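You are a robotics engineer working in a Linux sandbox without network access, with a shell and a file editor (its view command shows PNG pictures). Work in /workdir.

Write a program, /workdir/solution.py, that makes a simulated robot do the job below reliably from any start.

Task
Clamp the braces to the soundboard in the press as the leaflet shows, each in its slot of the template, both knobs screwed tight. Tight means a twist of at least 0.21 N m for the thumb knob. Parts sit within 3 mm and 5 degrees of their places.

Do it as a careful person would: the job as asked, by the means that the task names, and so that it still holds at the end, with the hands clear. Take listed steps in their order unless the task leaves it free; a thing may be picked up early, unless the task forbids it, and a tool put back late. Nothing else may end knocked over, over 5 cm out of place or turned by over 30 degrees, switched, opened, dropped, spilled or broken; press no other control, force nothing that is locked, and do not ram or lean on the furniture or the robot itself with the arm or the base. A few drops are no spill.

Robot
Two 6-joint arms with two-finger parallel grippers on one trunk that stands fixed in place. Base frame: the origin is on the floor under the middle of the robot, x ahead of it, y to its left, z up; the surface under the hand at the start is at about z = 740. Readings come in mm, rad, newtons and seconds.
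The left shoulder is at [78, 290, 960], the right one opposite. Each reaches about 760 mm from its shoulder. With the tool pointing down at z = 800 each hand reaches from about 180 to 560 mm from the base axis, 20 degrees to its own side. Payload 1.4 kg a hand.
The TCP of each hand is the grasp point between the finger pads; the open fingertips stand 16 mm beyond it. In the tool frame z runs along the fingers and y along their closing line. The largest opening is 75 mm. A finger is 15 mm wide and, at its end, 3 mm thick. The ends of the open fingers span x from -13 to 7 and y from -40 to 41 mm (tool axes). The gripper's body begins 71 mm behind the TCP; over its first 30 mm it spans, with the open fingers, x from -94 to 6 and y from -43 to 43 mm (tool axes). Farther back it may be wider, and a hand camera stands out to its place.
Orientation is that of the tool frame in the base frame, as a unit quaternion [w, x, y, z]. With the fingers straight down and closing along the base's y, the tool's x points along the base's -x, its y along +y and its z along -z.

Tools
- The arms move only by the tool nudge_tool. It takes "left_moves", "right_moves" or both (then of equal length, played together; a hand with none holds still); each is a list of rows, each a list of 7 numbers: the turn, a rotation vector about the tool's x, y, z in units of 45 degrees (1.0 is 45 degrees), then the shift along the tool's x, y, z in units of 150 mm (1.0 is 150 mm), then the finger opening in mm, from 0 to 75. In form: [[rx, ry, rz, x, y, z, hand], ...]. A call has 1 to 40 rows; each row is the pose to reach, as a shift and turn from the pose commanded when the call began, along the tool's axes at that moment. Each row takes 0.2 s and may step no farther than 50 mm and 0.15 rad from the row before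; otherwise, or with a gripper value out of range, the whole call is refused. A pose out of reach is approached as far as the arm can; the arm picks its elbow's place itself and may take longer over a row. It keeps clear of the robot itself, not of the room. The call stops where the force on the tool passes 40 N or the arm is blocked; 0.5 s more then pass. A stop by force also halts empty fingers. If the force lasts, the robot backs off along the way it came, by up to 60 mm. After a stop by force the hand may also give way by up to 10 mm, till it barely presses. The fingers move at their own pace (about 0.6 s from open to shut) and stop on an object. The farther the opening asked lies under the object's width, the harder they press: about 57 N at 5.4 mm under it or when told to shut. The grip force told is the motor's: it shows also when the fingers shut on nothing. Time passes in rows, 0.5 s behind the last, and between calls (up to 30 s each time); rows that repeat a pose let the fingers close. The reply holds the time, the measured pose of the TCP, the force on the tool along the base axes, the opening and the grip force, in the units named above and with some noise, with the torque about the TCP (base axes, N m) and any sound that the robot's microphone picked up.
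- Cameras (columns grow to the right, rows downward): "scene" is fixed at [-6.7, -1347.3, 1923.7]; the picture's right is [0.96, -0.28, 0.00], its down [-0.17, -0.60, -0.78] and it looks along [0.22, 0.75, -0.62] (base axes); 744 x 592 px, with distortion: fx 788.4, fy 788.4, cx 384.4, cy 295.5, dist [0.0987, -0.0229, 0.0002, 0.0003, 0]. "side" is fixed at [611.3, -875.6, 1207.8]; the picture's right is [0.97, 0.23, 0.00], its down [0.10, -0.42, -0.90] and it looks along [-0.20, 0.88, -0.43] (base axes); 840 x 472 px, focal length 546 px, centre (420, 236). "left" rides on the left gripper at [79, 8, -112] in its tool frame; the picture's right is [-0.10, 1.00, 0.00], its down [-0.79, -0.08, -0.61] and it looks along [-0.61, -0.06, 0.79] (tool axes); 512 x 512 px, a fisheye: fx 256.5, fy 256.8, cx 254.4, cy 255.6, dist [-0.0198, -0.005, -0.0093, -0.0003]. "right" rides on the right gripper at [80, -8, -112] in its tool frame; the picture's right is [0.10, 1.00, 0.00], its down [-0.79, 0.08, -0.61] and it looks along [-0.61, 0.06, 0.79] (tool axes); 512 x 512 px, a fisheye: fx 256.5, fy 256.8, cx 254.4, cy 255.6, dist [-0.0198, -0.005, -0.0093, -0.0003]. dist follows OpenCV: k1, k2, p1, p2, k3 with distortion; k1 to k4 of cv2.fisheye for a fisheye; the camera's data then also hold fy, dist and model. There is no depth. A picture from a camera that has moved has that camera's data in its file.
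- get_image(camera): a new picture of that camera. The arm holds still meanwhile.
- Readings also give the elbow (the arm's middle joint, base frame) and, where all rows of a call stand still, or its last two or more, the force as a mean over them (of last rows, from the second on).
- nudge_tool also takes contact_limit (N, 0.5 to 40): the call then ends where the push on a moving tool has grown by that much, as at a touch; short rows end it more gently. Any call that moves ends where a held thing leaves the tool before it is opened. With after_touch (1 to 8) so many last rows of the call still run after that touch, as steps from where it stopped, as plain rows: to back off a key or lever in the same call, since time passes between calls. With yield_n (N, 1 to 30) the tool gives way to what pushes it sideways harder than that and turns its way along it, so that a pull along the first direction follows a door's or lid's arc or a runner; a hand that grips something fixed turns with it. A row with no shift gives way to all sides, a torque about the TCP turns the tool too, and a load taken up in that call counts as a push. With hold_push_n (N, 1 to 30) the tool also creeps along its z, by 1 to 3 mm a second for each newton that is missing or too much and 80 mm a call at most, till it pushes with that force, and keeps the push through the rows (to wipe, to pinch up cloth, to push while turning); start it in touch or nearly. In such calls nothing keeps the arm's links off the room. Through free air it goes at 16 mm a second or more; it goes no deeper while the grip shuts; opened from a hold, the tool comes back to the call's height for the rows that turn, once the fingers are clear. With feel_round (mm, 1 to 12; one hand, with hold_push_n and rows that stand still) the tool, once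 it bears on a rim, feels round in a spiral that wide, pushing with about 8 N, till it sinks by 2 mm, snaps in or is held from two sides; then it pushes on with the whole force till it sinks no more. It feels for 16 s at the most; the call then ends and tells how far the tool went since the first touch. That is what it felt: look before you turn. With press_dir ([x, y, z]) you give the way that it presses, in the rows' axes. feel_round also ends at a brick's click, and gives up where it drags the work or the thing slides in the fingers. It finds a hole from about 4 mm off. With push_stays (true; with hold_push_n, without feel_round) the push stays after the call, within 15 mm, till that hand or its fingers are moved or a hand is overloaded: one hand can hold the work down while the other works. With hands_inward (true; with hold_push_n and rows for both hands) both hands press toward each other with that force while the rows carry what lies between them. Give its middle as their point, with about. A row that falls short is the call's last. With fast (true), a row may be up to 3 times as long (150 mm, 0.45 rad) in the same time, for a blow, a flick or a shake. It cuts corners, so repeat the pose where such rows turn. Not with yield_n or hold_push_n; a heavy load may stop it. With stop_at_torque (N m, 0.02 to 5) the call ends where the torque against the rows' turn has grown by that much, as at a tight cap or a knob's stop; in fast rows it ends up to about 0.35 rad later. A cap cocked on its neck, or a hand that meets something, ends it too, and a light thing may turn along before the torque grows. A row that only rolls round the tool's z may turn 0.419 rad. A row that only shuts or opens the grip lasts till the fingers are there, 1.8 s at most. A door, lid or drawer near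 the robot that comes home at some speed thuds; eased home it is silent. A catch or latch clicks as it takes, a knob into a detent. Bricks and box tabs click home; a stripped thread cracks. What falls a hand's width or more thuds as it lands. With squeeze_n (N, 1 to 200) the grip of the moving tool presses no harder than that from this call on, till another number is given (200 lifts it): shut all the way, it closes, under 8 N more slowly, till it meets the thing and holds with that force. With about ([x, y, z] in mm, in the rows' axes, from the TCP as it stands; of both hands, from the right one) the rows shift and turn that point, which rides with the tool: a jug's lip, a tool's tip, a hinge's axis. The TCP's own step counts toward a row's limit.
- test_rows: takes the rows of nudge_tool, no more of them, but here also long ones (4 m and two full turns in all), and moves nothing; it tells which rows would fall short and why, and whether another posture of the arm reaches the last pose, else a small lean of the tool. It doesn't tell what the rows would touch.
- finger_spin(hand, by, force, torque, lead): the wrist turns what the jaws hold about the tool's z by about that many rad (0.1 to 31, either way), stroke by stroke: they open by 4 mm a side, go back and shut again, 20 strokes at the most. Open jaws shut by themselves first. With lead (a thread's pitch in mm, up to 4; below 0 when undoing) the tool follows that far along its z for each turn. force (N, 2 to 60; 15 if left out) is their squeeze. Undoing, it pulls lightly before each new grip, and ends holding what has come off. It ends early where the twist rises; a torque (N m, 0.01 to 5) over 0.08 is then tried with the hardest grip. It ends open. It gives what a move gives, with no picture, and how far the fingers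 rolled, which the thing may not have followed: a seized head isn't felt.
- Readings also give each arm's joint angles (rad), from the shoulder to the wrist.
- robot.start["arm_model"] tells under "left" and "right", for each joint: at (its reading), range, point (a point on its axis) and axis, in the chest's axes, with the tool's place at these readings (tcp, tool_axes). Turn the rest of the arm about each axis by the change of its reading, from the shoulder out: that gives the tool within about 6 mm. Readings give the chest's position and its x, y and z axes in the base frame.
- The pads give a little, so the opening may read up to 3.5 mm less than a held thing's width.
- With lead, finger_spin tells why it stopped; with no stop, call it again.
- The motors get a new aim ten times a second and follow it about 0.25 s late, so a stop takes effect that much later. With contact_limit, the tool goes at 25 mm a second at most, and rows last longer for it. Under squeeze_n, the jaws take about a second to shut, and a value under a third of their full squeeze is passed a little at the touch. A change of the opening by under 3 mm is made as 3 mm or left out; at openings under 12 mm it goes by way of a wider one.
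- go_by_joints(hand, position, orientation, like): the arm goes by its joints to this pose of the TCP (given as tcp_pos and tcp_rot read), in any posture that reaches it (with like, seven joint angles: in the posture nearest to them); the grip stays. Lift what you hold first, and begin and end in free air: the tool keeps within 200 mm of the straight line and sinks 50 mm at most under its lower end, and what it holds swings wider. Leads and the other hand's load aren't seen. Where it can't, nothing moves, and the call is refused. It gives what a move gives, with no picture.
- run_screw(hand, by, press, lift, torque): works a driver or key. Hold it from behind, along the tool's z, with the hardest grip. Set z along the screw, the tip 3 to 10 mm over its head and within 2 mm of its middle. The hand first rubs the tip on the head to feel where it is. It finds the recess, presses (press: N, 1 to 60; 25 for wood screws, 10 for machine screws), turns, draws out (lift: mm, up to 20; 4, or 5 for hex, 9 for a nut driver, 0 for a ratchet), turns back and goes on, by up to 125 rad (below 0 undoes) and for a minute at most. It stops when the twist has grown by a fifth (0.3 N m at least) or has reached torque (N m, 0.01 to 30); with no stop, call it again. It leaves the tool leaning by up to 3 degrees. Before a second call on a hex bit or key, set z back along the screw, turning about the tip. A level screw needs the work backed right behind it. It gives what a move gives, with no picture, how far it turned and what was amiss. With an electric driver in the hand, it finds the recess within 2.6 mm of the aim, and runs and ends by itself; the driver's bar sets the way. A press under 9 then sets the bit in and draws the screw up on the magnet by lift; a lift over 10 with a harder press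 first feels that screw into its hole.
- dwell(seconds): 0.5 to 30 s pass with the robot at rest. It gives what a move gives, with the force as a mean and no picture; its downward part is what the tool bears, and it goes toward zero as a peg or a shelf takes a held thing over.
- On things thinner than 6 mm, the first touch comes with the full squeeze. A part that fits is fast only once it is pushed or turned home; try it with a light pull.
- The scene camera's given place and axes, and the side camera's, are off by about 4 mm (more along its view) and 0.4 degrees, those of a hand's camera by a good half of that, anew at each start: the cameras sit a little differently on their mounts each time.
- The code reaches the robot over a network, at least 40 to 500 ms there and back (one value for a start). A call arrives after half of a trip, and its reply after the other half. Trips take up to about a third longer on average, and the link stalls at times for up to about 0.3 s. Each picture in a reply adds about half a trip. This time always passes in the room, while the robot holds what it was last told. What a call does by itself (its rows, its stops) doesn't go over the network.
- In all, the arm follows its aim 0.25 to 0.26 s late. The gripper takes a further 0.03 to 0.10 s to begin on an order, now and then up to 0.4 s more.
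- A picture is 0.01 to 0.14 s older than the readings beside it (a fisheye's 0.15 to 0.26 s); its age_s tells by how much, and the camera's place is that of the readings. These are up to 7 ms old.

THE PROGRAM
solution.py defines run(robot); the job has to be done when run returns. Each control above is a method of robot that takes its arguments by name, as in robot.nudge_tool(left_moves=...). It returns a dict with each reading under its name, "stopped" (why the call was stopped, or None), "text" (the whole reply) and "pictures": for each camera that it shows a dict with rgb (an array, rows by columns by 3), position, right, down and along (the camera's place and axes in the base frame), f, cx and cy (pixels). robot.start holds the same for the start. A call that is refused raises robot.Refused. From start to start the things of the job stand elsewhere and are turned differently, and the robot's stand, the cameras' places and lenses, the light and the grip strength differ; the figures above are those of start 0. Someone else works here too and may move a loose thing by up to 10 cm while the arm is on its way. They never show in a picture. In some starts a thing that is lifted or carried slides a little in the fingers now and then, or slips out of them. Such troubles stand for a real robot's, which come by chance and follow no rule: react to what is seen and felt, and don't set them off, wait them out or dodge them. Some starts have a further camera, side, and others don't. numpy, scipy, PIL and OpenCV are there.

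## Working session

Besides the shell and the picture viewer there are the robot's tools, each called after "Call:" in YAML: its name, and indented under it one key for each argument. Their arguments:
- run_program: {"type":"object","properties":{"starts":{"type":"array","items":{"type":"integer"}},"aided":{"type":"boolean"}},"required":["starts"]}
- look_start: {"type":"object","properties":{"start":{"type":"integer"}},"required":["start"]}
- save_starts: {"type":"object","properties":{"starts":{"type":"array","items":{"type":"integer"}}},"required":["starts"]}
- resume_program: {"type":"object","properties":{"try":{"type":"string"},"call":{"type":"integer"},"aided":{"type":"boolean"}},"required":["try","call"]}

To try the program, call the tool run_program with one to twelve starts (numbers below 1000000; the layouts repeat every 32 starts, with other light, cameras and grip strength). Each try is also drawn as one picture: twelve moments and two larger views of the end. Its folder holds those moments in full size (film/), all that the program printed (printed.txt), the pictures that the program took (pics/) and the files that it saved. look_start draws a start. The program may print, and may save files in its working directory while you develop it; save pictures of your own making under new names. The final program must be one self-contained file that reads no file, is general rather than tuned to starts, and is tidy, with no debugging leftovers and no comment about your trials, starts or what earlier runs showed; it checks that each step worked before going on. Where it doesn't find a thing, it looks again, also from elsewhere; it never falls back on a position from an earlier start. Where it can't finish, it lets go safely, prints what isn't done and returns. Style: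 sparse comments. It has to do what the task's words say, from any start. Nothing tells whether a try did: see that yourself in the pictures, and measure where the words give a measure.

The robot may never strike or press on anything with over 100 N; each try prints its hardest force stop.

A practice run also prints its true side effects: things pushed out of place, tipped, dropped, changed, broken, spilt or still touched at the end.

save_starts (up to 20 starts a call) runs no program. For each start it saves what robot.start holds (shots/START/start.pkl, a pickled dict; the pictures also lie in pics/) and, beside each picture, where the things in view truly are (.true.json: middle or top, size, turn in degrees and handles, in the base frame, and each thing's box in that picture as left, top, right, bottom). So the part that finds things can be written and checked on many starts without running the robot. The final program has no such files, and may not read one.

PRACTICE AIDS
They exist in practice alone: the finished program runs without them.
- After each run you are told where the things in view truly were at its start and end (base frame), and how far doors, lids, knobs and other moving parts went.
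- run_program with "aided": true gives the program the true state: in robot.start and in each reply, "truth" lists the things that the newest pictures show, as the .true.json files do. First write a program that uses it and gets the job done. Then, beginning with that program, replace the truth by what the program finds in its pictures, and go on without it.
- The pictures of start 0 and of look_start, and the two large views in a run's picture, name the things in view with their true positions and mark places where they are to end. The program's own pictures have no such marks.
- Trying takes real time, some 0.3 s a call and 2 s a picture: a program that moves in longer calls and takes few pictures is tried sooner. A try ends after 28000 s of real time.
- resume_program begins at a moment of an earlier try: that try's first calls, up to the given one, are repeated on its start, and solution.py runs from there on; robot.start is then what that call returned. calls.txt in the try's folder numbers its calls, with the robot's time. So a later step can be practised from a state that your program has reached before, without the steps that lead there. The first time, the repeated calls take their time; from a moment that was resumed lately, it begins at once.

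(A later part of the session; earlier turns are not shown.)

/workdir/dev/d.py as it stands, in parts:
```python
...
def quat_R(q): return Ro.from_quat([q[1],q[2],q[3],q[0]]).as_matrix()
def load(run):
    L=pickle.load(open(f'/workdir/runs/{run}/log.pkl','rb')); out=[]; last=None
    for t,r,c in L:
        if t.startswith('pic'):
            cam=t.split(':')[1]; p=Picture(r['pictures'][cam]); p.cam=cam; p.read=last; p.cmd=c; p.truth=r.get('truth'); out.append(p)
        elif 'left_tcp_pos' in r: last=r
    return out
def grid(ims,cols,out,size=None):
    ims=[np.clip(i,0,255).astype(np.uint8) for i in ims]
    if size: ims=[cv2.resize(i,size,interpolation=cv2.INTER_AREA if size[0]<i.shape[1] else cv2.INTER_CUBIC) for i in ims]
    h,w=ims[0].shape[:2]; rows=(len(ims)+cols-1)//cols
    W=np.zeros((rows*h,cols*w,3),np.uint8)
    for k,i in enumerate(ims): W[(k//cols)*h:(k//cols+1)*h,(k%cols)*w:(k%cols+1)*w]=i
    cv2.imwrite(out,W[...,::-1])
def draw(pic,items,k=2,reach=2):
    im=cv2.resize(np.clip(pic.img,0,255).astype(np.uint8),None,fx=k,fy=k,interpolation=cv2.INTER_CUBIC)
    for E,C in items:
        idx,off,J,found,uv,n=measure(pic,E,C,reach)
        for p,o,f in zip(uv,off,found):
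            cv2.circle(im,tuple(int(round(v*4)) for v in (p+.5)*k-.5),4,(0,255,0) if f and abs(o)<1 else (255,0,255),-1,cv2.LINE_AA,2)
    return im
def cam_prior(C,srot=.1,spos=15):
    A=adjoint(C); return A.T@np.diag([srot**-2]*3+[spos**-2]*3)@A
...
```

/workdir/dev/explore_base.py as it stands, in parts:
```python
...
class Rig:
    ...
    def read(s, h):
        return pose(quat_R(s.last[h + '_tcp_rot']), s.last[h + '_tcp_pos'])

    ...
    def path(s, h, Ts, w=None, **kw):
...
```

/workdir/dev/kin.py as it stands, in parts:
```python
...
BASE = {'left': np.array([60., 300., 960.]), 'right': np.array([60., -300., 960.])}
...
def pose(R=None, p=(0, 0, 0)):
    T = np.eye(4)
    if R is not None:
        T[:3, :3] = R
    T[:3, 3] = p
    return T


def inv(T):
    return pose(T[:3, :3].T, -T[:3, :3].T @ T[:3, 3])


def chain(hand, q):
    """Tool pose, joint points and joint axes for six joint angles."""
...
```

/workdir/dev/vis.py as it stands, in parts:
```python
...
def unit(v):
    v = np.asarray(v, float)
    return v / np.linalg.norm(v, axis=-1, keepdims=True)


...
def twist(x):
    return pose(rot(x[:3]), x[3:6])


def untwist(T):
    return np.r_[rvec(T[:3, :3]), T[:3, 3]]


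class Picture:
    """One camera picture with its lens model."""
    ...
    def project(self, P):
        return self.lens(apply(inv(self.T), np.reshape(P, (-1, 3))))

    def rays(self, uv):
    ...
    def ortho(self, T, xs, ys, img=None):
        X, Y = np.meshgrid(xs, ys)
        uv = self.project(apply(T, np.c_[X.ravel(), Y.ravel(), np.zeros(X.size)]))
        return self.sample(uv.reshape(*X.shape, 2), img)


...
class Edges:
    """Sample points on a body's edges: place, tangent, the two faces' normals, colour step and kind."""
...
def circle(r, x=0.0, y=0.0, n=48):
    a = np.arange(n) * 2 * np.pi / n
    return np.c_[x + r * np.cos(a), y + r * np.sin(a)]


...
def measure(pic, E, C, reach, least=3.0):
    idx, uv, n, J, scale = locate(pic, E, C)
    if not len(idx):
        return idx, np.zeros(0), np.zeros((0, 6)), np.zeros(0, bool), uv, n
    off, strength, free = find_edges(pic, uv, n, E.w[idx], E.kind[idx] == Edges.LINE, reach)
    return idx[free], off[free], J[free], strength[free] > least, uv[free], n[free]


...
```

Call:
run_program:
  starts: [23]

```text
start 23: the program ran to its end; ended at 93 s after 65 calls; force stops 0; side effects: none; picture: runs/006_start23/film.png
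truly, at the start (base frame, mm): spruce soundboard middle [380.0, 308.0, 765.0], turned 178.0 degrees; orange template middle [419.0, -212.0, 767.0], turned -179.0 degrees; cross brace middle [504.0, -458.0, 748.0], turned -83.0 degrees; cross brace middle [588.0, -469.0, 748.0], turned 40.0 degrees; tail block middle [350.0, -301.0, 748.0], turned 6.0 degrees; fan brace middle [417.0, -331.0, 752.0], turned 0.0 degrees; fan brace middle [352.0, -459.0, 748.0], turned -107.0 degrees; fan brace middle [575.0, -331.0, 748.0], turned 119.0 degrees; clear caul middle [313.0, 28.0, 757.0], turned -89.0 degrees; thumb knob middle [335.0, 475.0, 748.0], turned 36.0 degrees; thumb knob middle [440.0, 480.0, 748.0], turned 124.0 degrees; press base middle [485.0, 40.0, 774.0], turned -90.0 degrees; soundboard rest middle [365.0, 309.0, 752.0], turned -92.0 degrees; template rest middle [404.0, -212.0, 752.0], turned -89.0 degrees; brace holder middle [404.0, -352.0, 743.0], turned -90.0 degrees
truly, at the end (base frame, mm): spruce soundboard middle [380.0, 308.0, 765.0], turned 178.0 degrees; orange template middle [419.0, -212.0, 767.0], turned -179.0 degrees; cross brace middle [504.0, -458.0, 748.0], turned -83.0 degrees; cross brace middle [588.0, -469.0, 748.0], turned 40.0 degrees; tail block middle [350.0, -301.0, 748.0], turned 6.0 degrees; fan brace middle [417.0, -331.0, 752.0], turned 0.0 degrees; fan brace middle [352.0, -459.0, 748.0], turned -107.0 degrees; fan brace middle [575.0, -331.0, 748.0], turned 119.0 degrees; clear caul middle [313.0, 28.0, 757.0], turned -89.0 degrees; thumb knob middle [335.0, 475.0, 748.0], turned 36.0 degrees; thumb knob middle [440.0, 480.0, 748.0], turned 124.0 degrees; soundboard rest middle [365.0, 309.0, 752.0], turned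 -92.0 degrees; brace holder middle [404.0, -352.0, 743.0], turned -90.0 degrees; press base middle [485.0, 40.0, 774.0], turned -90.0 degrees; template rest middle [404.0, -212.0, 752.0], turned -89.0 degrees
4.3
left_tcp_pos: [382.3, 303.2, 937.3]
left_tcp_rot: [-0.008, 0.006, 1.0, 0.003]
left_force: [3.2, 1.4, 0.2]
left_ft_torque: [0.01, 0.06, -0.06]
left_width: 75.0
left_gripper_force: 0.1
left_joint angles: [-0.005, 0.386, 0.0, 1.536, 1.236, 1.576, -0.017]
left_elbow: [178.9, 301.0, 1205.0]
right_tcp_pos: [319.0, -581.6, 824.6]
right_tcp_rot: [-0.016, 0.032, 0.999, 0.008]
right_force: [2.1, -2.9, -0.9]
right_ft_torque: [0.03, 0.04, -0.02]
right_width: 0.0
right_gripper_force: 43.2
right_joint angles: [-0.75, 0.707, 0.0, 1.501, 0.97, 1.58, -0.686]
right_elbow: [200.2, -431.0, 1161.0]
chest position: [-0.0, 0.1, 960.0]
chest axes: [[1.0, -0.0001, 0.0], [0.0001, 1.0, 0.0], [0.0, 0.0, 1.0]]
right cmd [ 330. -580.  830.] err [-11.   -1.6  -5.4] [ 0.92  1.83 -3.67] dq [-1.25  1.33 -0.55  1.3   0.53  2.42] F [2.1, -2.9, -0.9] t 74.3
right cmd [ 330. -580.  790.] err [ 1.3 -4.5  7.9] [-1.15 -0.69 -0.8 ] dq [-0.27 -1.06 -0.28  0.05  0.41  0.53] F [0.7, -0.1, 0.9] t 76.3
right cmd [ 330. -580.  770.] err [ 1.6 -4.6  9.7] [-1.15 -0.69 -0.69] dq [-0.16 -1.34 -0.26  0.3   0.41  0.53] F [-0.1, 0.8, 0.9] t 77.9
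right cmd [ 330. -580.  760.] err [ 1.8 -4.4  9.8] [-1.15 -0.69 -0.69] dq [-0.16 -1.36 -0.14  0.32  0.41  0.53] F [-0.5, -0.3, 0.9] t 79.3
right cmd [ 330. -580.  750.] err [ 2.6 -5.4  9.7] [-1.15 -0.8  -0.69] dq [-0.16 -1.25 -0.34  0.29  0.41  0.53] F [-0.2, -0.2, 2.5] t 80.7
right cmd [ 330. -580.  740.] err [ 3.1 -5.8 16.5] [-1.26 -0.92 -0.69] dq [-0.16 -2.22 -0.5   1.15  0.41  0.53] F [-0.2, 0.2, 5.4] t 82.0
right cmd [ 330. -580.  730.] err [ 3.1 -5.9 25.5] [-1.26 -0.92 -0.69] dq [-0.16 -3.42 -0.52  2.41  0.41  0.53] F [-3.9, 2.2, 10.7] t 83.4
right cmd [ 330. -580.  720.] err [ 2.9 -6.1 34.8] [-1.26 -0.8  -0.69] dq [-0.16 -4.59 -0.74  3.98  0.53  0.41] F [-2.7, 2.7, 14.8] t 84.8
right cmd [ 330. -580.  710.] err [ 3.1 -6.1 43.7] [-1.26 -0.23 -0.57] dq [-0.1  -5.58 -1.33  5.91  0.7   0.41] F [-3.2, 3.3, 19.5] t 86.2
right cmd [ 330. -580.  700.] err [ 3.1 -6.7 52.8] [-1.15  0.23 -0.57] dq [-0.1  -6.56 -1.77  7.73  0.99  0.53] F [-3.1, 2.9, 23.2] t 87.5
right cmd [ 330. -580.  740.] err [ 2.8 -6.8 16.4] [-1.26  0.11 -0.69] dq [-0.1  -1.42 -1.65  2.35  1.1   0.64] F [2.8, -1.7, 8.6] t 89.5
right cmd [ 330. -580.  760.] err [ 2.5 -5.8 -1.7] [-1.26  0.23 -0.57] dq [ 0.01  0.82 -1.11 -0.37  0.99  0.53] F [3.6, -3.2, 0.1] t 91.1
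right cmd [ 330. -580.  780.] err [-2.5  0.8 -8.6] [ 0.11  0.92 -0.57] dq [ 0.01  1.2   0.17 -0.67  0.53  0.53] F [2.0, -1.5, -2.2] t 92.7
```

```bash
cd /workdir; grep -v -E '^(left|right|chest)[_ ](tcp|force|ft|width|gripper|joint|elbow|pos|axes)' runs/006_start23/printed.txt | head -40; cat > t8.py <<'E'
import sys; sys.path.insert(0,'dev')
from d import *
P=load('006_start23')
grid([p.img[::-1,::-1]*1.6 for p in P[:14] if p.cam=='right'][:6],3,'v1.png')
grid([p.img[::-1,::-1]*1.6 for p in P[14:] if p.cam=='left'],2,'v2.png',(768,768))
E
python3 t8.py
```

```text
75 75.0 75.0 0.0
60 60.1 60.1 0.1
45 44.9 44.9 0.1
31 30.9 30.9 0.1
20 20.0 20.0 0.1
9 9.9 9.9 0.0
0 0.0 0.0 43.0
right cmd [ 330. -580.  830.] err [181.8 174.2 106.5] [-1.6  -7.8  -0.57] dq [ 29.63  12.73 -47.87  27.14   0.01  30.21] F [-4.8, 1.5, -3.4] t 57.3
t: 62.3
right cmd [ 330. -580.  725.] err [157.3 179.  103.2] [-0.11 -0.69 -0.34] dq [ 29.63   2.02 -30.24  27.44  -0.1   29.92] F [3.2, -0.3, 0.7] t 62.3
right cmd [ 330. -580.  725.] err [156.6 179.3 101.6] [-0.11 -0.69 -0.34] dq [ 29.63   2.02 -29.83  27.15  -0.1   29.81] F [2.2, -0.8, 0.2] t 64.1
right cmd [ 330. -580.  725.] err [151.3 180.5 118.8] [ 0.23  0.8  -0.34] dq [ 29.63   1.39 -32.47  31.85  -0.1   29.92] F [0.6, 0.7, -2.1] t 65.5
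t: 70.3
left_mean force: [3.65, 0.08, 0.85]
right_mean force: [2.7, -0.6, 0.42]
right cmd [ 330. -580.  725.] err [161.3 178.   82.4] [-0.46 -2.41 -0.34] dq [ 29.52   2.48 -26.57  21.65  -0.1   29.81] F [0.3, -0.2, 2.2] t 70.3
right cmd [ 330. -580.  725.] err [161.6 177.9  82.1] [-0.46 -2.41 -0.34] dq [ 29.52   2.48 -26.57  21.54  -0.1   29.81] F [-1.0, -0.2, 1.1] t 71.7
right cmd [ 330. -580.  725.] err [154.2 178.8 104.7] [ 0.11  0.   -0.34] dq [ 29.52   2.02 -30.47  28.47  -0.1   29.81] F [-0.6, 1.0, -1.7] t 73.0
t: 74.3
right cmd [ 330. -580.  830.] err [-11.   -1.6  -5.4] [ 0.92  1.83 -3.67] dq [-1.25  1.33 -0.55  1.3   0.53  2.42] F [2.1, -2.9, -0.9] t 74.3
right cmd [ 330. -580.  790.] err [ 1.3 -4.5  7.9] [-1.15 -0.69 -0.8 ] dq [-0.27 -1.06 -0.28  0.05  0.41  0.53] F [0.7, -0.1, 0.9] t 76.3
right cmd [ 330. -580.  770.] err [ 1.6 -4.6  9.7] [-1.15 -0.69 -0.69] dq [-0.16 -1.34 -0.26  0.3   0.41  0.53] F [-0.1, 0.8, 0.9] t 77.9
right cmd [ 330. -580.  760.] err [ 1.8 -4.4  9.8] [-1.15 -0.69 -0.69] dq [-0.16 -1.36 -0.14  0.32  0.41  0.53] F [-0.5, -0.3, 0.9] t 79.3
right cmd [ 330. -580.  750.] err [ 2.6 -5.4  9.7] [-1.15 -0.8  -0.69] dq [-0.16 -1.25 -0.34  0.29  0.41  0.53] F [-0.2, -0.2, 2.5] t 80.7
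right cmd [ 330. -580.  740.] err [ 3.1 -5.8 16.5] [-1.26 -0.92 -0.69] dq [-0.16 -2.22 -0.5   1.15  0.41  0.53] F [-0.2, 0.2, 5.4] t 82.0
right cmd [ 330. -580.  730.] err [ 3.1 -5.9 25.5] [-1.26 -0.92 -0.69] dq [-0.16 -3.42 -0.52  2.41  0.41  0.53] F [-3.9, 2.2, 10.7] t 83.4
right cmd [ 330. -580.  720.] err [ 2.9 -6.1 34.8] [-1.26 -0.8  -0.69] dq [-0.16 -4.59 -0.74  3.98  0.53  0.41] F [-2.7, 2.7, 14.8] t 84.8
right cmd [ 330. -580.  710.] err [ 3.1 -6.1 43.7] [-1.26 -0.23 -0.57] dq [-0.1  -5.58 -1.33  5.91  0.7   0.41] F [-3.2, 3.3, 19.5] t 86.2
right cmd [ 330. -580.  700.] err [ 3.1 -6.7 52.8] [-1.15  0.23 -0.57] dq [-0.1  -6.56 -1.77  7.73  0.99  0.53] F [-3.1, 2.9, 23.2] t 87.5
right cmd [ 330. -580.  740.] err [ 2.8 -6.8 16.4] [-1.26  0.11 -0.69] dq [-0.1  -1.42 -1.65  2.35  1.1   0.64] F [2.8, -1.7, 8.6] t 89.5
right cmd [ 330. -580.  760.] err [ 2.5 -5.8 -1.7] [-1.26  0.23 -0.57] dq [ 0.01  0.82 -1.11 -0.37  0.99  0.53] F [3.6, -3.2, 0.1] t 91.1
right cmd [ 330. -580.  780.] err [-2.5  0.8 -8.6] [ 0.11  0.92 -0.57] dq [ 0.01  1.2   0.17 -0.67  0.53  0.53] F [2.0, -1.5, -2.2] t 92.7
```

View /workdir/v1.png

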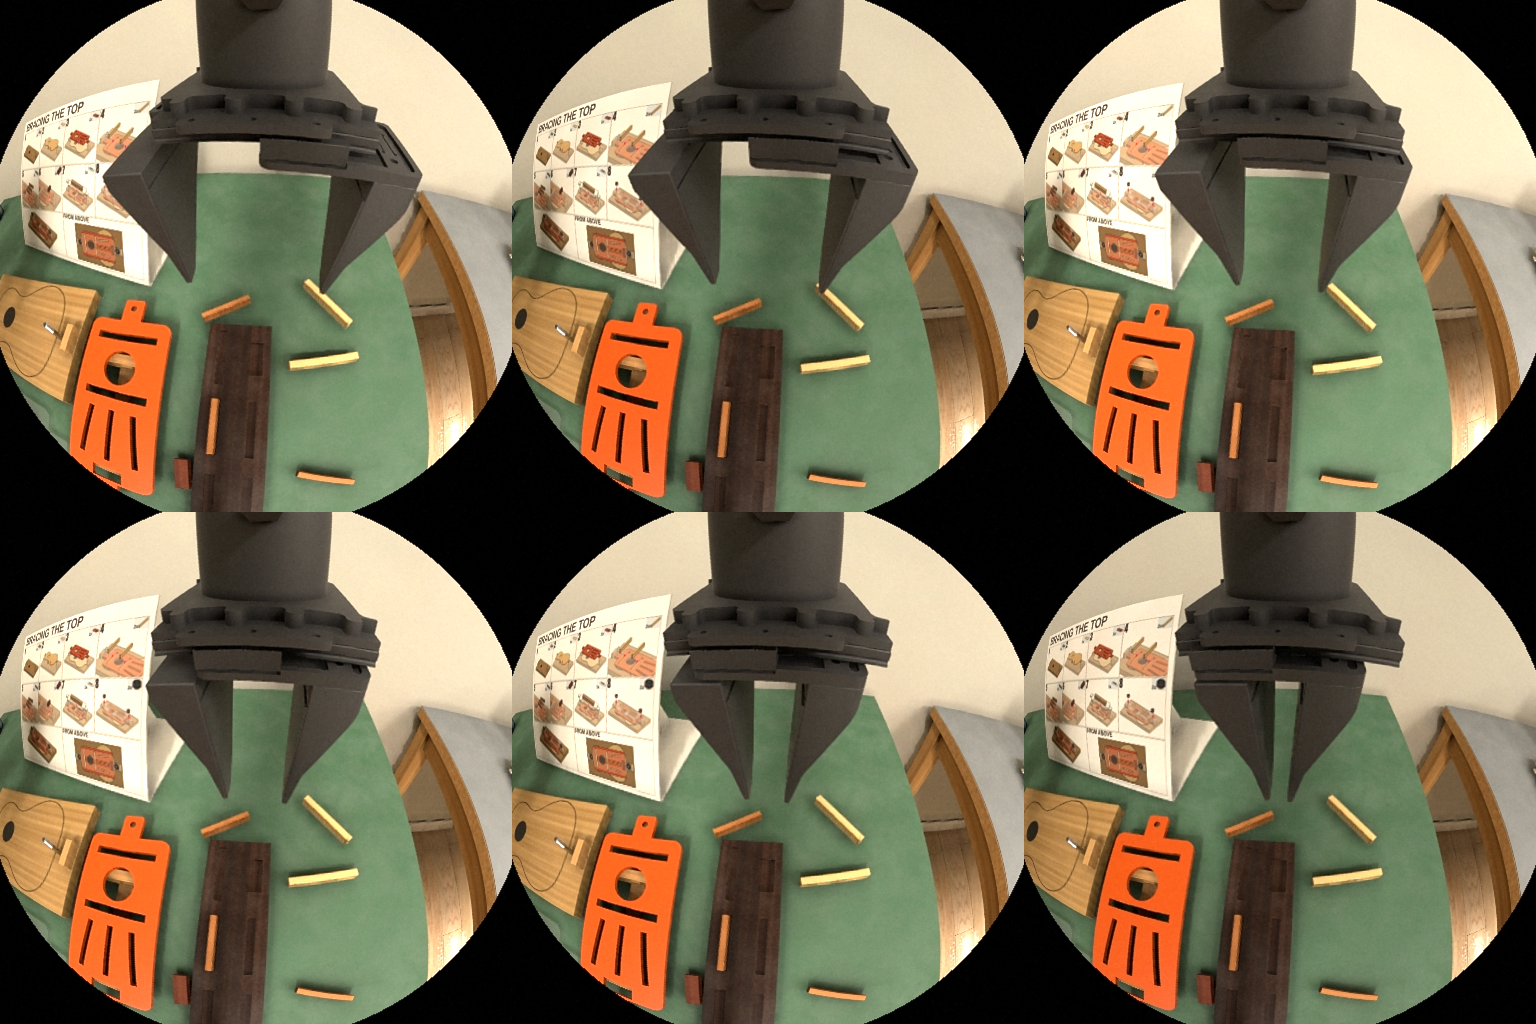

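View /workdir/v2.png

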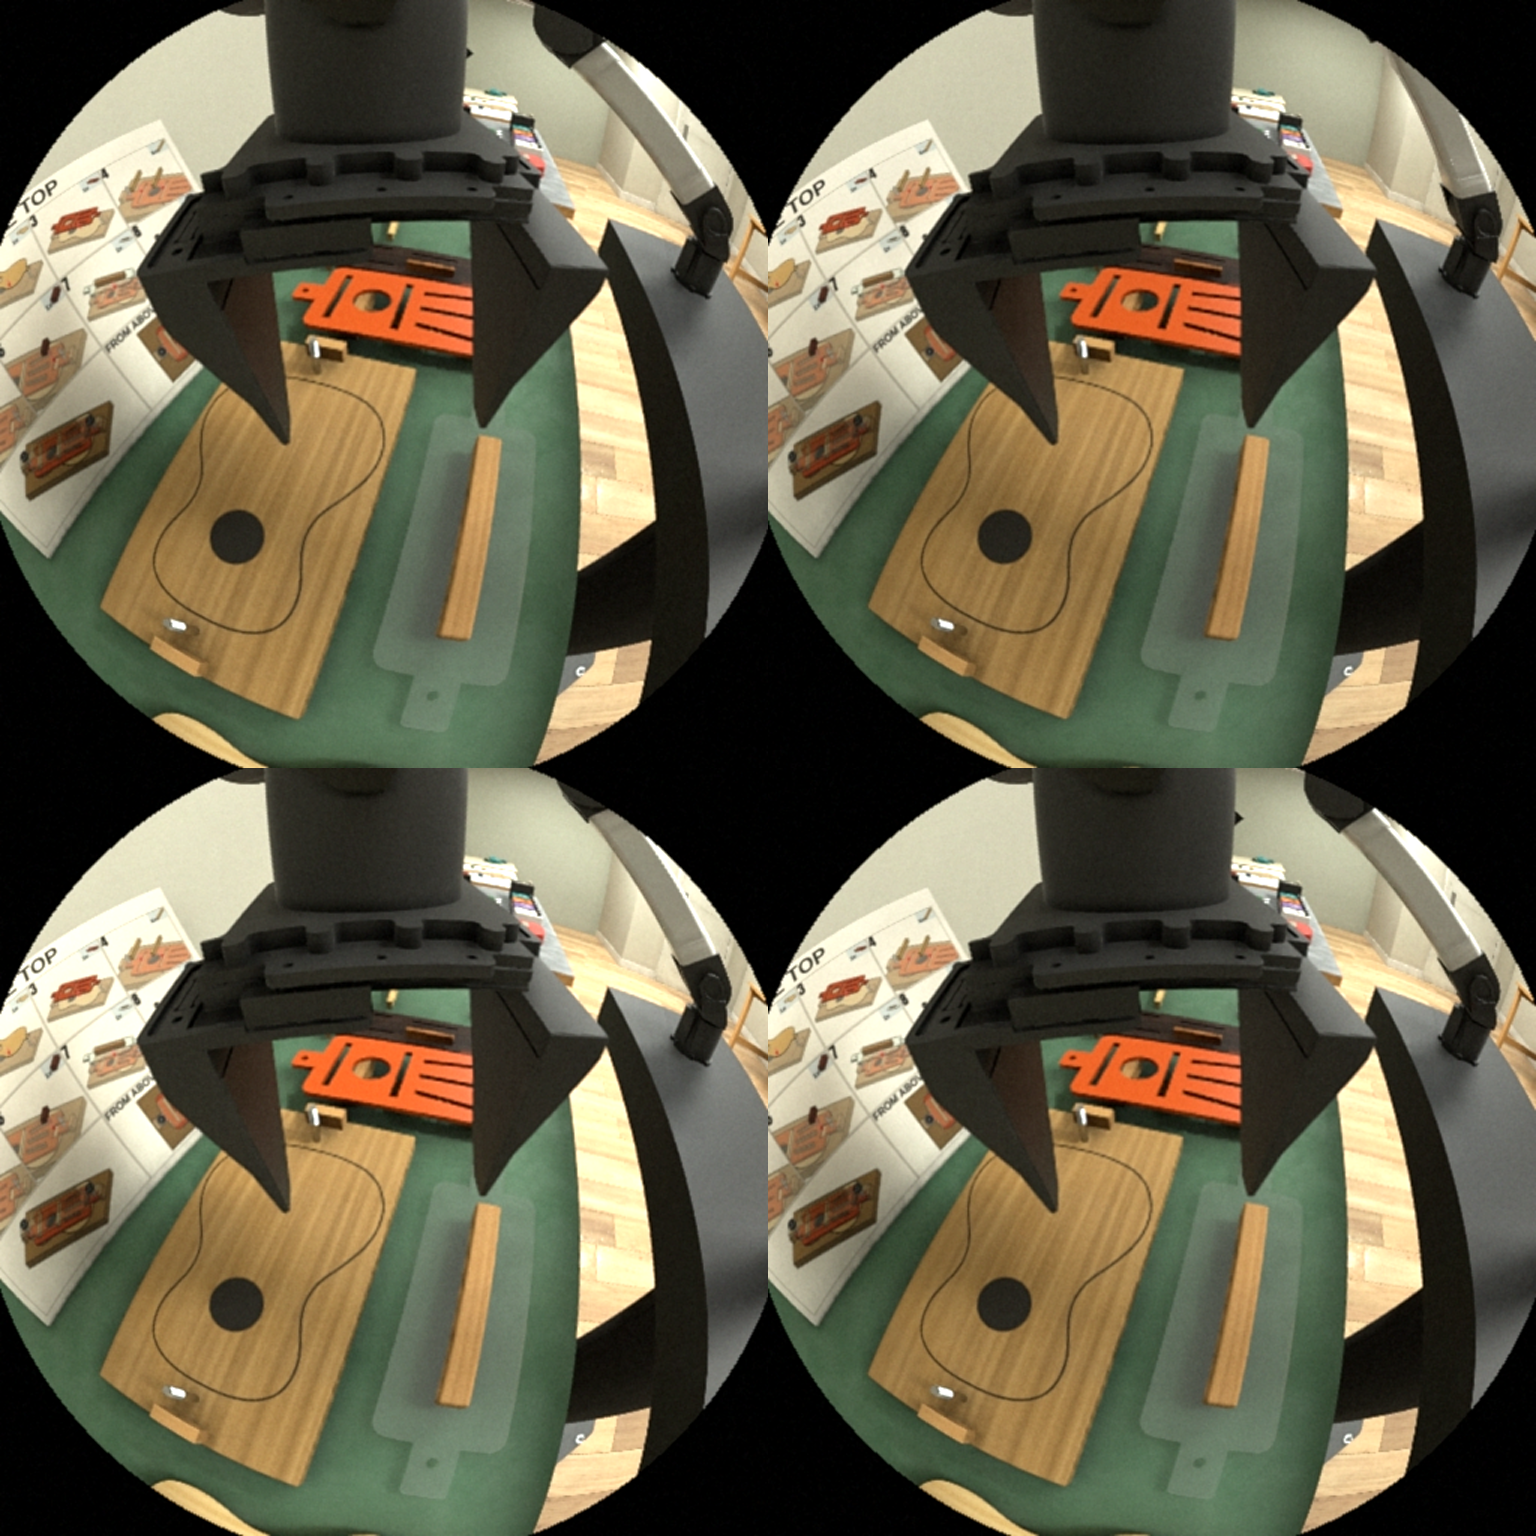

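```bash
cd /workdir; cat > t8.py <<'E'
import sys; sys.path.insert(0,'dev')
from d import *
P=load('006_start23')
R=[p for p in P[:14] if p.cam=='right']
def crop(p,x0,y0,w,h,k):
    im=(np.clip(p.img/255*2.2,0,1)**.8*255)[::-1,::-1][y0:y0+h,x0:x0+w]
    im=cv2.resize(im,None,fx=k,fy=k,interpolation=cv2.INTER_CUBIC).clip(0,255).astype(np.uint8).copy()
    for x in range(x0-x0%20+20,x0+w,20):
        cv2.putText(im,str(x),(int((x-x0+.5)*k)-12,12),0,.4,(255,0,0))
        for y in range(y0-y0%20+20,y0+h,20): cv2.circle(im,(int((x-x0+.5)*k),int((y-y0+.5)*k)),1,(255,0,0),-1)
    for y in range(y0-y0%20+20,y0+h,20): cv2.putText(im,str(y),(0,int((y-y0+.5)*k)+4),0,.4,(255,0,0))
    return im
grid([crop(R[i],90,60,345,250,3) for i in (0,6)],1,'v1.png')
S=[p for p in P if p.cam=='side']
ims=[]
for p in S:
    uv=p.project(p.read['right_tcp_pos'])[0].astype(int); print(uv,p.read['right_tcp_pos'],p.read['right_tcp_rot'])
    im=cv2.copyMakeBorder(p.img,300,300,300,300,0)[uv[1]+300-230:uv[1]+300+40,uv[0]+300-130:uv[0]+300+130]
    ims.append(np.clip(im/255*2,0,1)**.8*255)
grid(ims,3,'v2.png',(520,540))
E
python3 t8.py
```

```text
[514 206] [499.5, -371.2, 945.7] [0.052, -0.003, 0.999, -0.007]
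[495 211] [476.7, -367.6, 936.8] [-0.004, -0.702, 0.712, 0.005]
[495 199] [475.4, -360.6, 949.7] [0.01, 0.492, 0.871, 0.004]
[510 203] [493.8, -368.3, 948.8] [0.047, 0.008, 0.999, -0.005]
[494 308] [487.3, -401.0, 828.2] [0.006, 0.003, 1.0, -0.001]
```

View /workdir/v1.png

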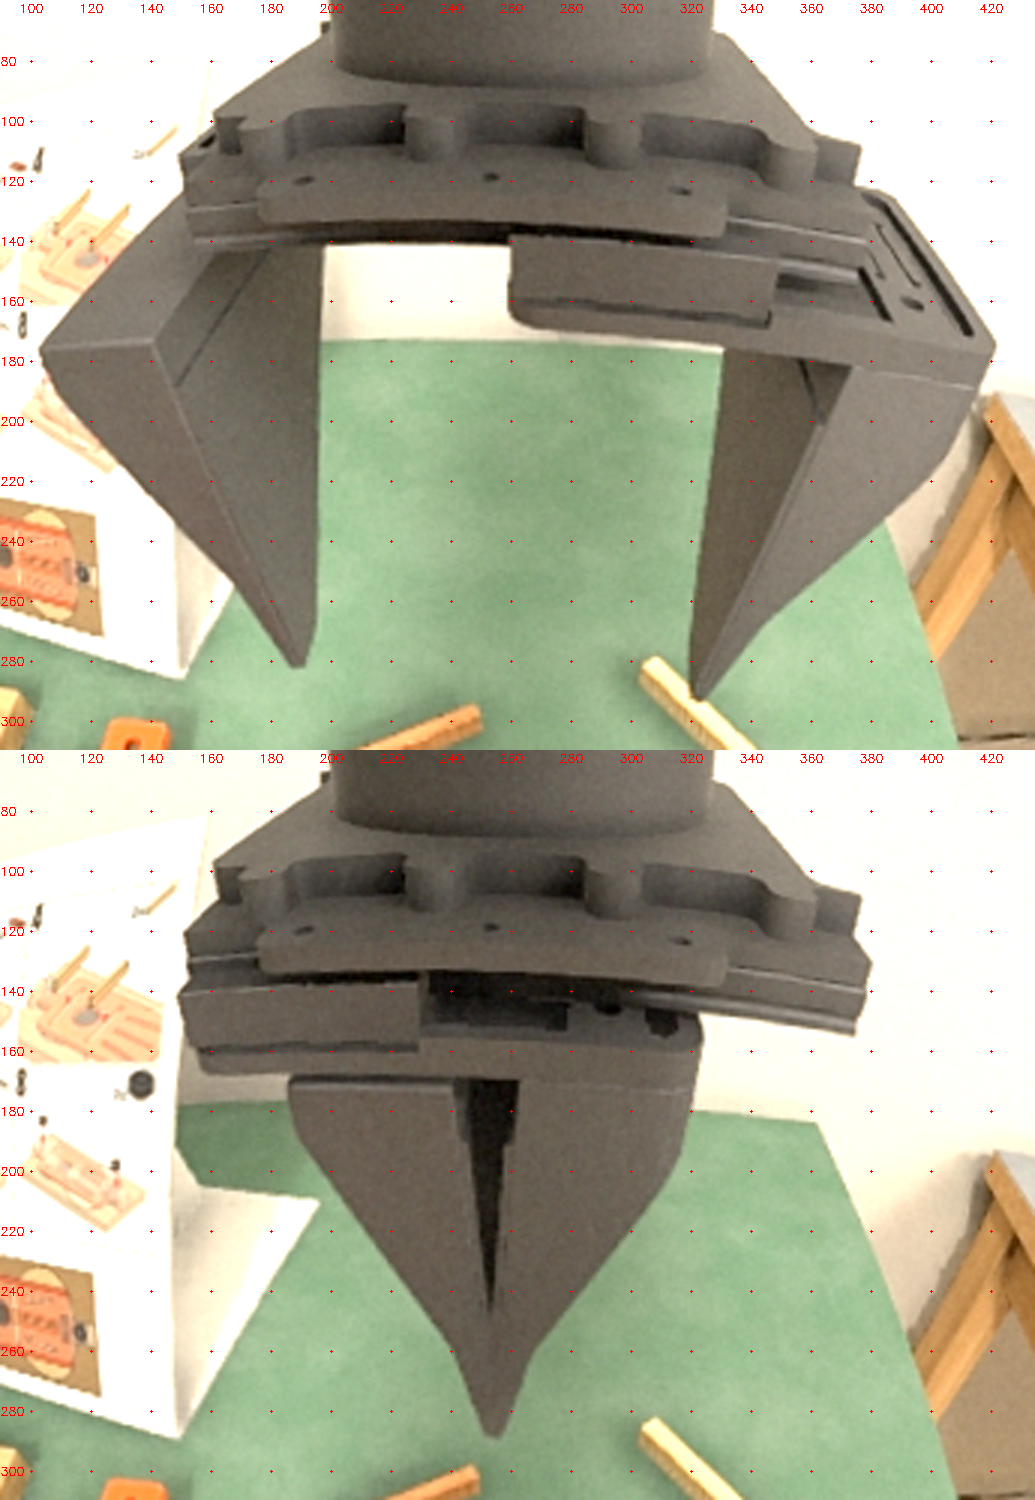

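View /workdir/v2.png

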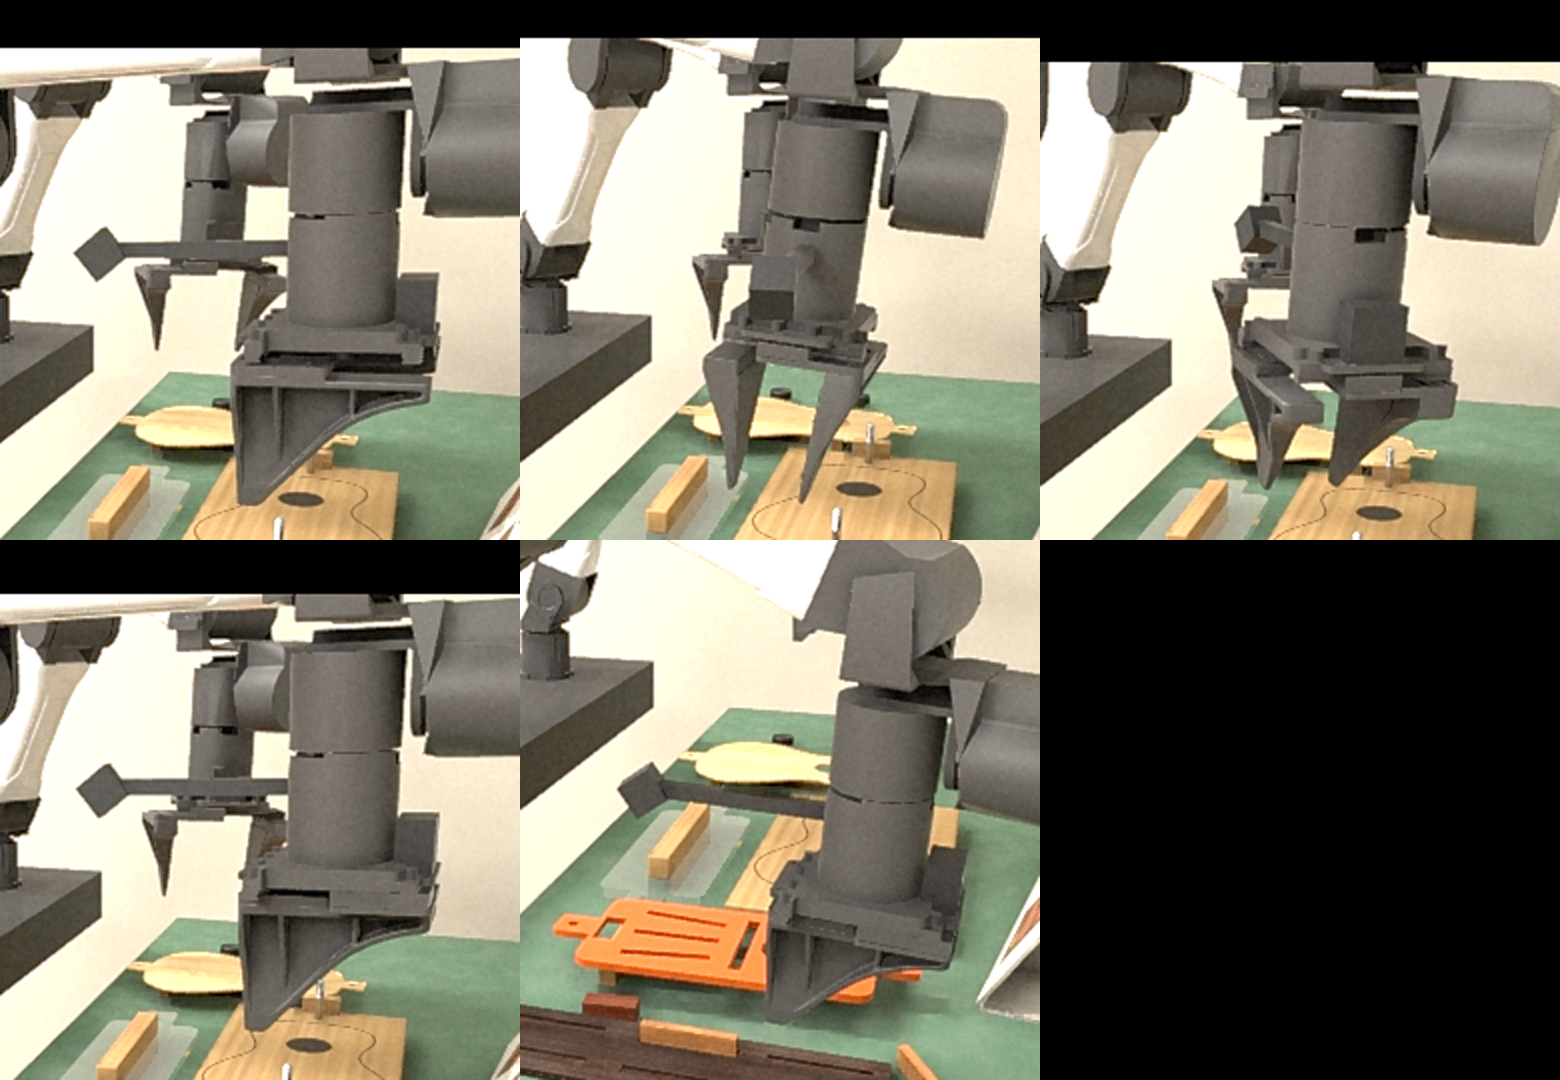

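```bash
cd /workdir; cat > t9.py <<'E'
import sys; sys.path.insert(0,'dev')
from d import *
P=load('006_start23')
R=[p for p in P[:14] if p.cam=='right']
def toolof(p,h): return pose(quat_R(p.read[h+'_tcp_rot']),p.read[h+'_tcp_pos'])
M=inv(toolof(R[0],'right'))@R[0].told; print(untwist(M))
p=R[0]
def tri(a,b,s):
    A=np.zeros((3,3));B=np.zeros(3)
    for uv,w in((a,75),(b,0)):
        d=M[:3,:3]@p.rays(511-np.array(uv,float))[0]; o=M[:3,3]-[0,s*w/2,0]
        N=np.eye(3)-np.outer(d,d); A+=N; B+=N@o
    return np.linalg.solve(A,B)
for n,a,b in [('tip',(188.5,282),(252.5,288.5)),('kink',(170,259),(242,262)),('sh',(104,181),(188,188)),('top',(104,175),(187,172)),('in',(141,173),(242,172))]: print('A',n,tri(a,b,1))
for n,a,b in [('tip',(322,293),(255,288.5)),('kink',(343,268),(267,260)),('sh',(407,208),(316,196)),('top',(415,190),(321,173)),('in',(373,182),(263,170)),('rack',(260,165),(156,164)),('rack2',(421,174),(324,156))]: print('B',n,tri(a,b,-1))
S=[p for p in P if p.cam=='side']
ims=[]
for i,(ax,off) in ((3,('y',-10)),(4,('y',-10)),(1,('x',0))):
    p=S[i]; T=toolof(p,'right')
    F=T@(pose(np.c_[[1,0,0],[0,0,1],[0,-1,0]],(0,off,0)) if ax=='y' else pose(np.c_[[0,1,0],[0,0,1],[1,0,0]],(0,0,0)))
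    im=p.ortho(F,np.arange(-170,110,.5),np.arange(-270,40,.5)); im=(np.clip(im/255*2,0,1)**.8*255).astype(np.uint8).copy()
    for x in range(-160,110,20):
        cv2.putText(im,str(x),(int((x+170)*2)-12,12),0,.35,(255,0,0))
        for y in range(-260,40,20): cv2.circle(im,((x+170)*2,(y+270)*2),1,(255,0,0),-1)
    for y in range(-260,40,20): cv2.putText(im,str(y),(0,(y+270)*2+4),0,.35,(255,0,0))
    ims.append(im)
grid(ims,3,'v1.png')
E
python3 t9.py
```

```text
[  -0.54   -0.48    1.41   79.75   -7.29 -112.14]
A tip [ 7.36  2.23 11.69]
A kink [  7.8    7.01 -11.81]
A sh [ 12.    22.68 -61.95]
A top [  7.75  24.31 -63.89]
A in [  9.59   4.45 -65.14]
B tip [ 8.08  0.74 10.18]
B kink [  6.72  -4.95 -13.92]
B sh [  7.03 -21.45 -55.49]
B top [  5.84 -21.92 -64.33]
B in [  8.92  -2.37 -65.99]
B rack [  6.96  36.27 -66.82]
B rack2 [  5.27 -21.98 -71.18]
```

View /workdir/v1.png

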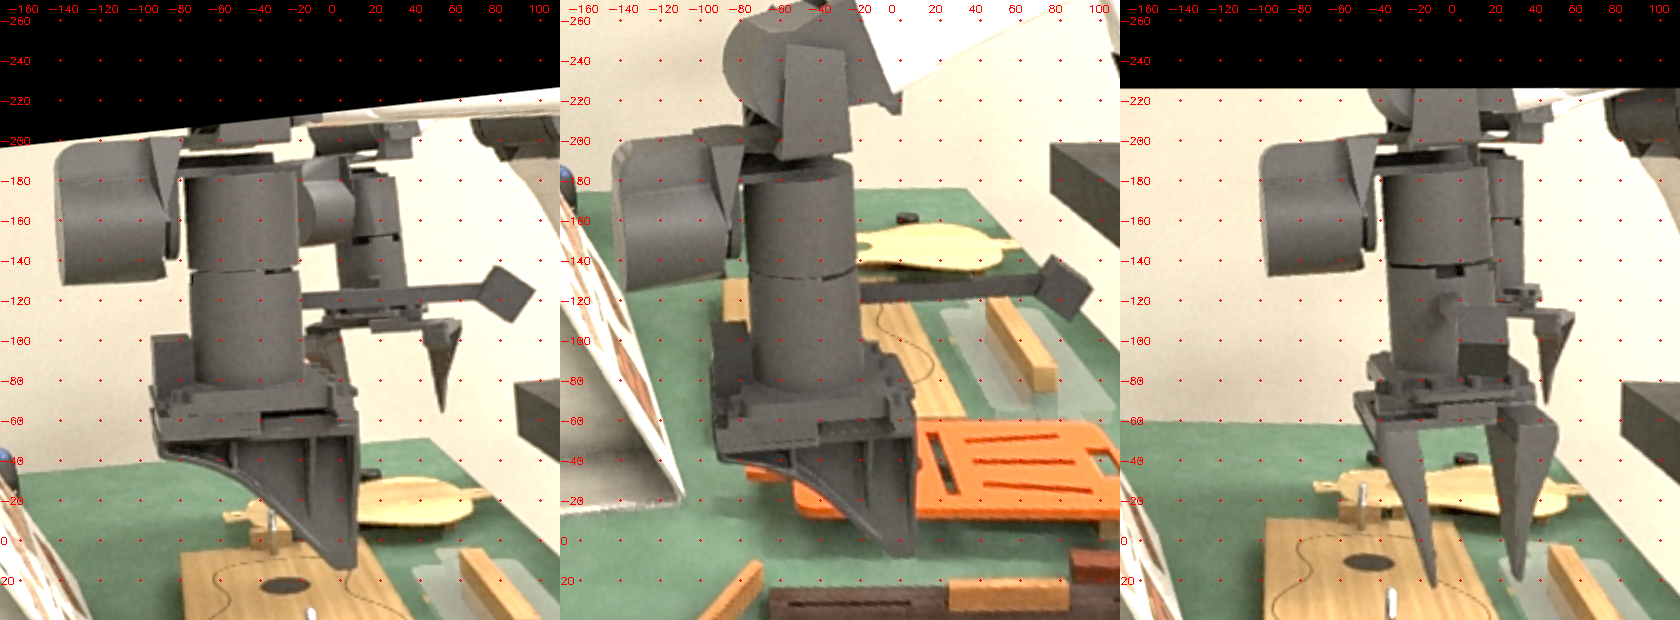

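```bash
cd /workdir; cat > t10.py <<'E'
import sys; sys.path.insert(0,'dev')
from d import *
def toolof(r,h): return chain(h,np.array(r[h+'_joint angles'])[[0,1,3,4,5,6]])[0]
MOUNT={'left':twist([-0.4965,-0.5479,1.6022,79.5,7.6,-112.1]),'right':twist([-0.5336,-0.4842,1.4160,79.7,-7.8,-112.2])}
def seg(a,b,out,n):
    a,b=np.array(a,float),np.array(b,float); t=(np.arange(n)+.5)[:,None]/n
    return Edges(a+(b-a)*t,unit(b-a),(.6,0,-.8),out,(-.3,-.6,-.1),1)
def fingers(p,w):
    E=None
    for s,k in((1,'a'),(-1,'b')):
        f=lambda x,y,z:(x,s*(y+w/2),z)
        xf=p['xf']
        e=seg(f(xf,p['t0'+k],p['zt']-3),f(xf,p['t1'+k],-10),(0,s,0),10)+seg(f(xf,p['t2'+k],-20),f(xf,p['t3'+k],-50),(0,s,0),10)
        e+=seg(f(xf,.4,p['zt']),f(xf,1.6,p['zt']),(0,0,1),3)
        if w>40: e+=seg(f(-17,p['y0'+k],0),f(-50,p['y1'+k],-34),(0,-s,0),12)
        elif w>5 and False: pass
        E=e if E is None else E+e
    return E
sets=[]
for s in range(32):
    d=pickle.load(open(f'shots/{s}/start.pkl','rb'))
    for h in BASE:
        p=Picture(d['pictures'][h]); sets.append([h,[(p,d[h+'_width'])],inv(MOUNT[h])])
P=load('006_start23')
for h in BASE: sets.append([h,[(p,p.read[h+'_width']) for p in P[:14] if p.cam==h],inv(MOUNT[h])])
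par=dict(xf=7.5,zt=12,**{k+a:v for a in 'ab' for k,v in dict(t0=2.8,t1=5.6,t2=8.5,t3=19.5,y0=0,y1=1).items()})
free=list(par)
for it,reach in enumerate((10,8,5,4,3,2,2,2)):
    H=np.eye(len(free))*1e-1; b=np.zeros(len(free)); rs=[]
    for S in sets:
        h,pics,C=S; C0=inv(MOUNT[h]); Pr=cam_prior(C0,.005,2.0)*.3**2
        for k in range(2):
            Js=[];Ss=[];os_=[];ws=[]
            for p,w in pics:
                E=fingers(par,w); dP=np.stack([(fingers({**par,k:par[k]+1e-3},w).P-E.P)/1e-3 for k in free],2) if k else np.zeros((len(E.P),3,len(free)))
                idx,off,J,found,uv,n=measure(p,E,C,reach)
                Js.append(J);os_.append(off);Ss.append(np.einsum('ni,nik->nk',J[:,3:],dP[idx]));ws.append(found)
            J,off,Sx,found=map(np.concatenate,(Js,os_,Ss,ws)); wt=found/(1+(off/(reach*.3))**2)**2
            x0=untwist(inv(C0)@C); Hp=(J.T*wt)@J+Pr; g=(J.T*wt)@off-Pr@x0
            if k==0: C=S[2]=C@twist(np.linalg.solve(Hp,g))
        B=(J.T*wt)@Sx; H+=(Sx.T*wt)@Sx-B.T@np.linalg.solve(Hp,B); b+=(Sx.T*wt)@off-B.T@np.linalg.solve(Hp,g); rs.append(off[found])
    if it>0:
        x=np.linalg.solve(H,b)
        for k,v in zip(free,x): par[k]+=v
    print(reach,np.median(abs(np.concatenate(rs))).round(3))
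print({k:round(v,2) for k,v in par.items()}); print(np.sqrt(np.diag(np.linalg.inv(H)))*.3)
for h in BASE:
    X=np.array([untwist(MOUNT[h]@S[2]) for S in sets if S[0]==h])*([57.3]*3+[1]*3); print(h,X.mean(0),X.std(0))
ims=[]
for S,i in ((sets[0],0),(sets[3],0),(sets[-1],0),(sets[-1],2),(sets[-1],6),(sets[-2],1)):
    p,w=S[1][i]; p.img=p.img*1.5; ims.append(draw(p,[(fingers(par,w),S[2])],3)[::-1,::-1][450:930,330:1230])
grid(ims,2,'v1.png')
E
python3 t10.py
```

```text
10 0.5
8 0.358
5 0.189
4 0.129
3 0.108
2 0.093
2 0.09
2 0.09
{'xf': np.float64(6.69), 'zt': np.float64(15.17), 't0a': np.float64(2.99), 't1a': np.float64(6.94), 't2a': np.float64(10.7), 't3a': np.float64(23.2), 'y0a': np.float64(-0.55), 'y1a': np.float64(1.99), 't0b': np.float64(3.75), 't1b': np.float64(7.66), 't2b': np.float64(11.53), 't3b': np.float64(23.98), 'y0b': np.float64(0.35), 'y1b': np.float64(3.01)}
[0.2  0.2  0.19 0.19 0.21 0.21 0.2  0.19 0.19 0.19 0.21 0.21 0.2  0.19]
left [ 0.04 -0.   -0.05 -0.32 -0.3   0.38] [0.12 0.17 0.13 1.49 1.25 1.75]
right [ 0.04 -0.03 -0.04 -0.4   0.29  0.19] [0.12 0.15 0.13 1.69 1.45 2.2 ]
```

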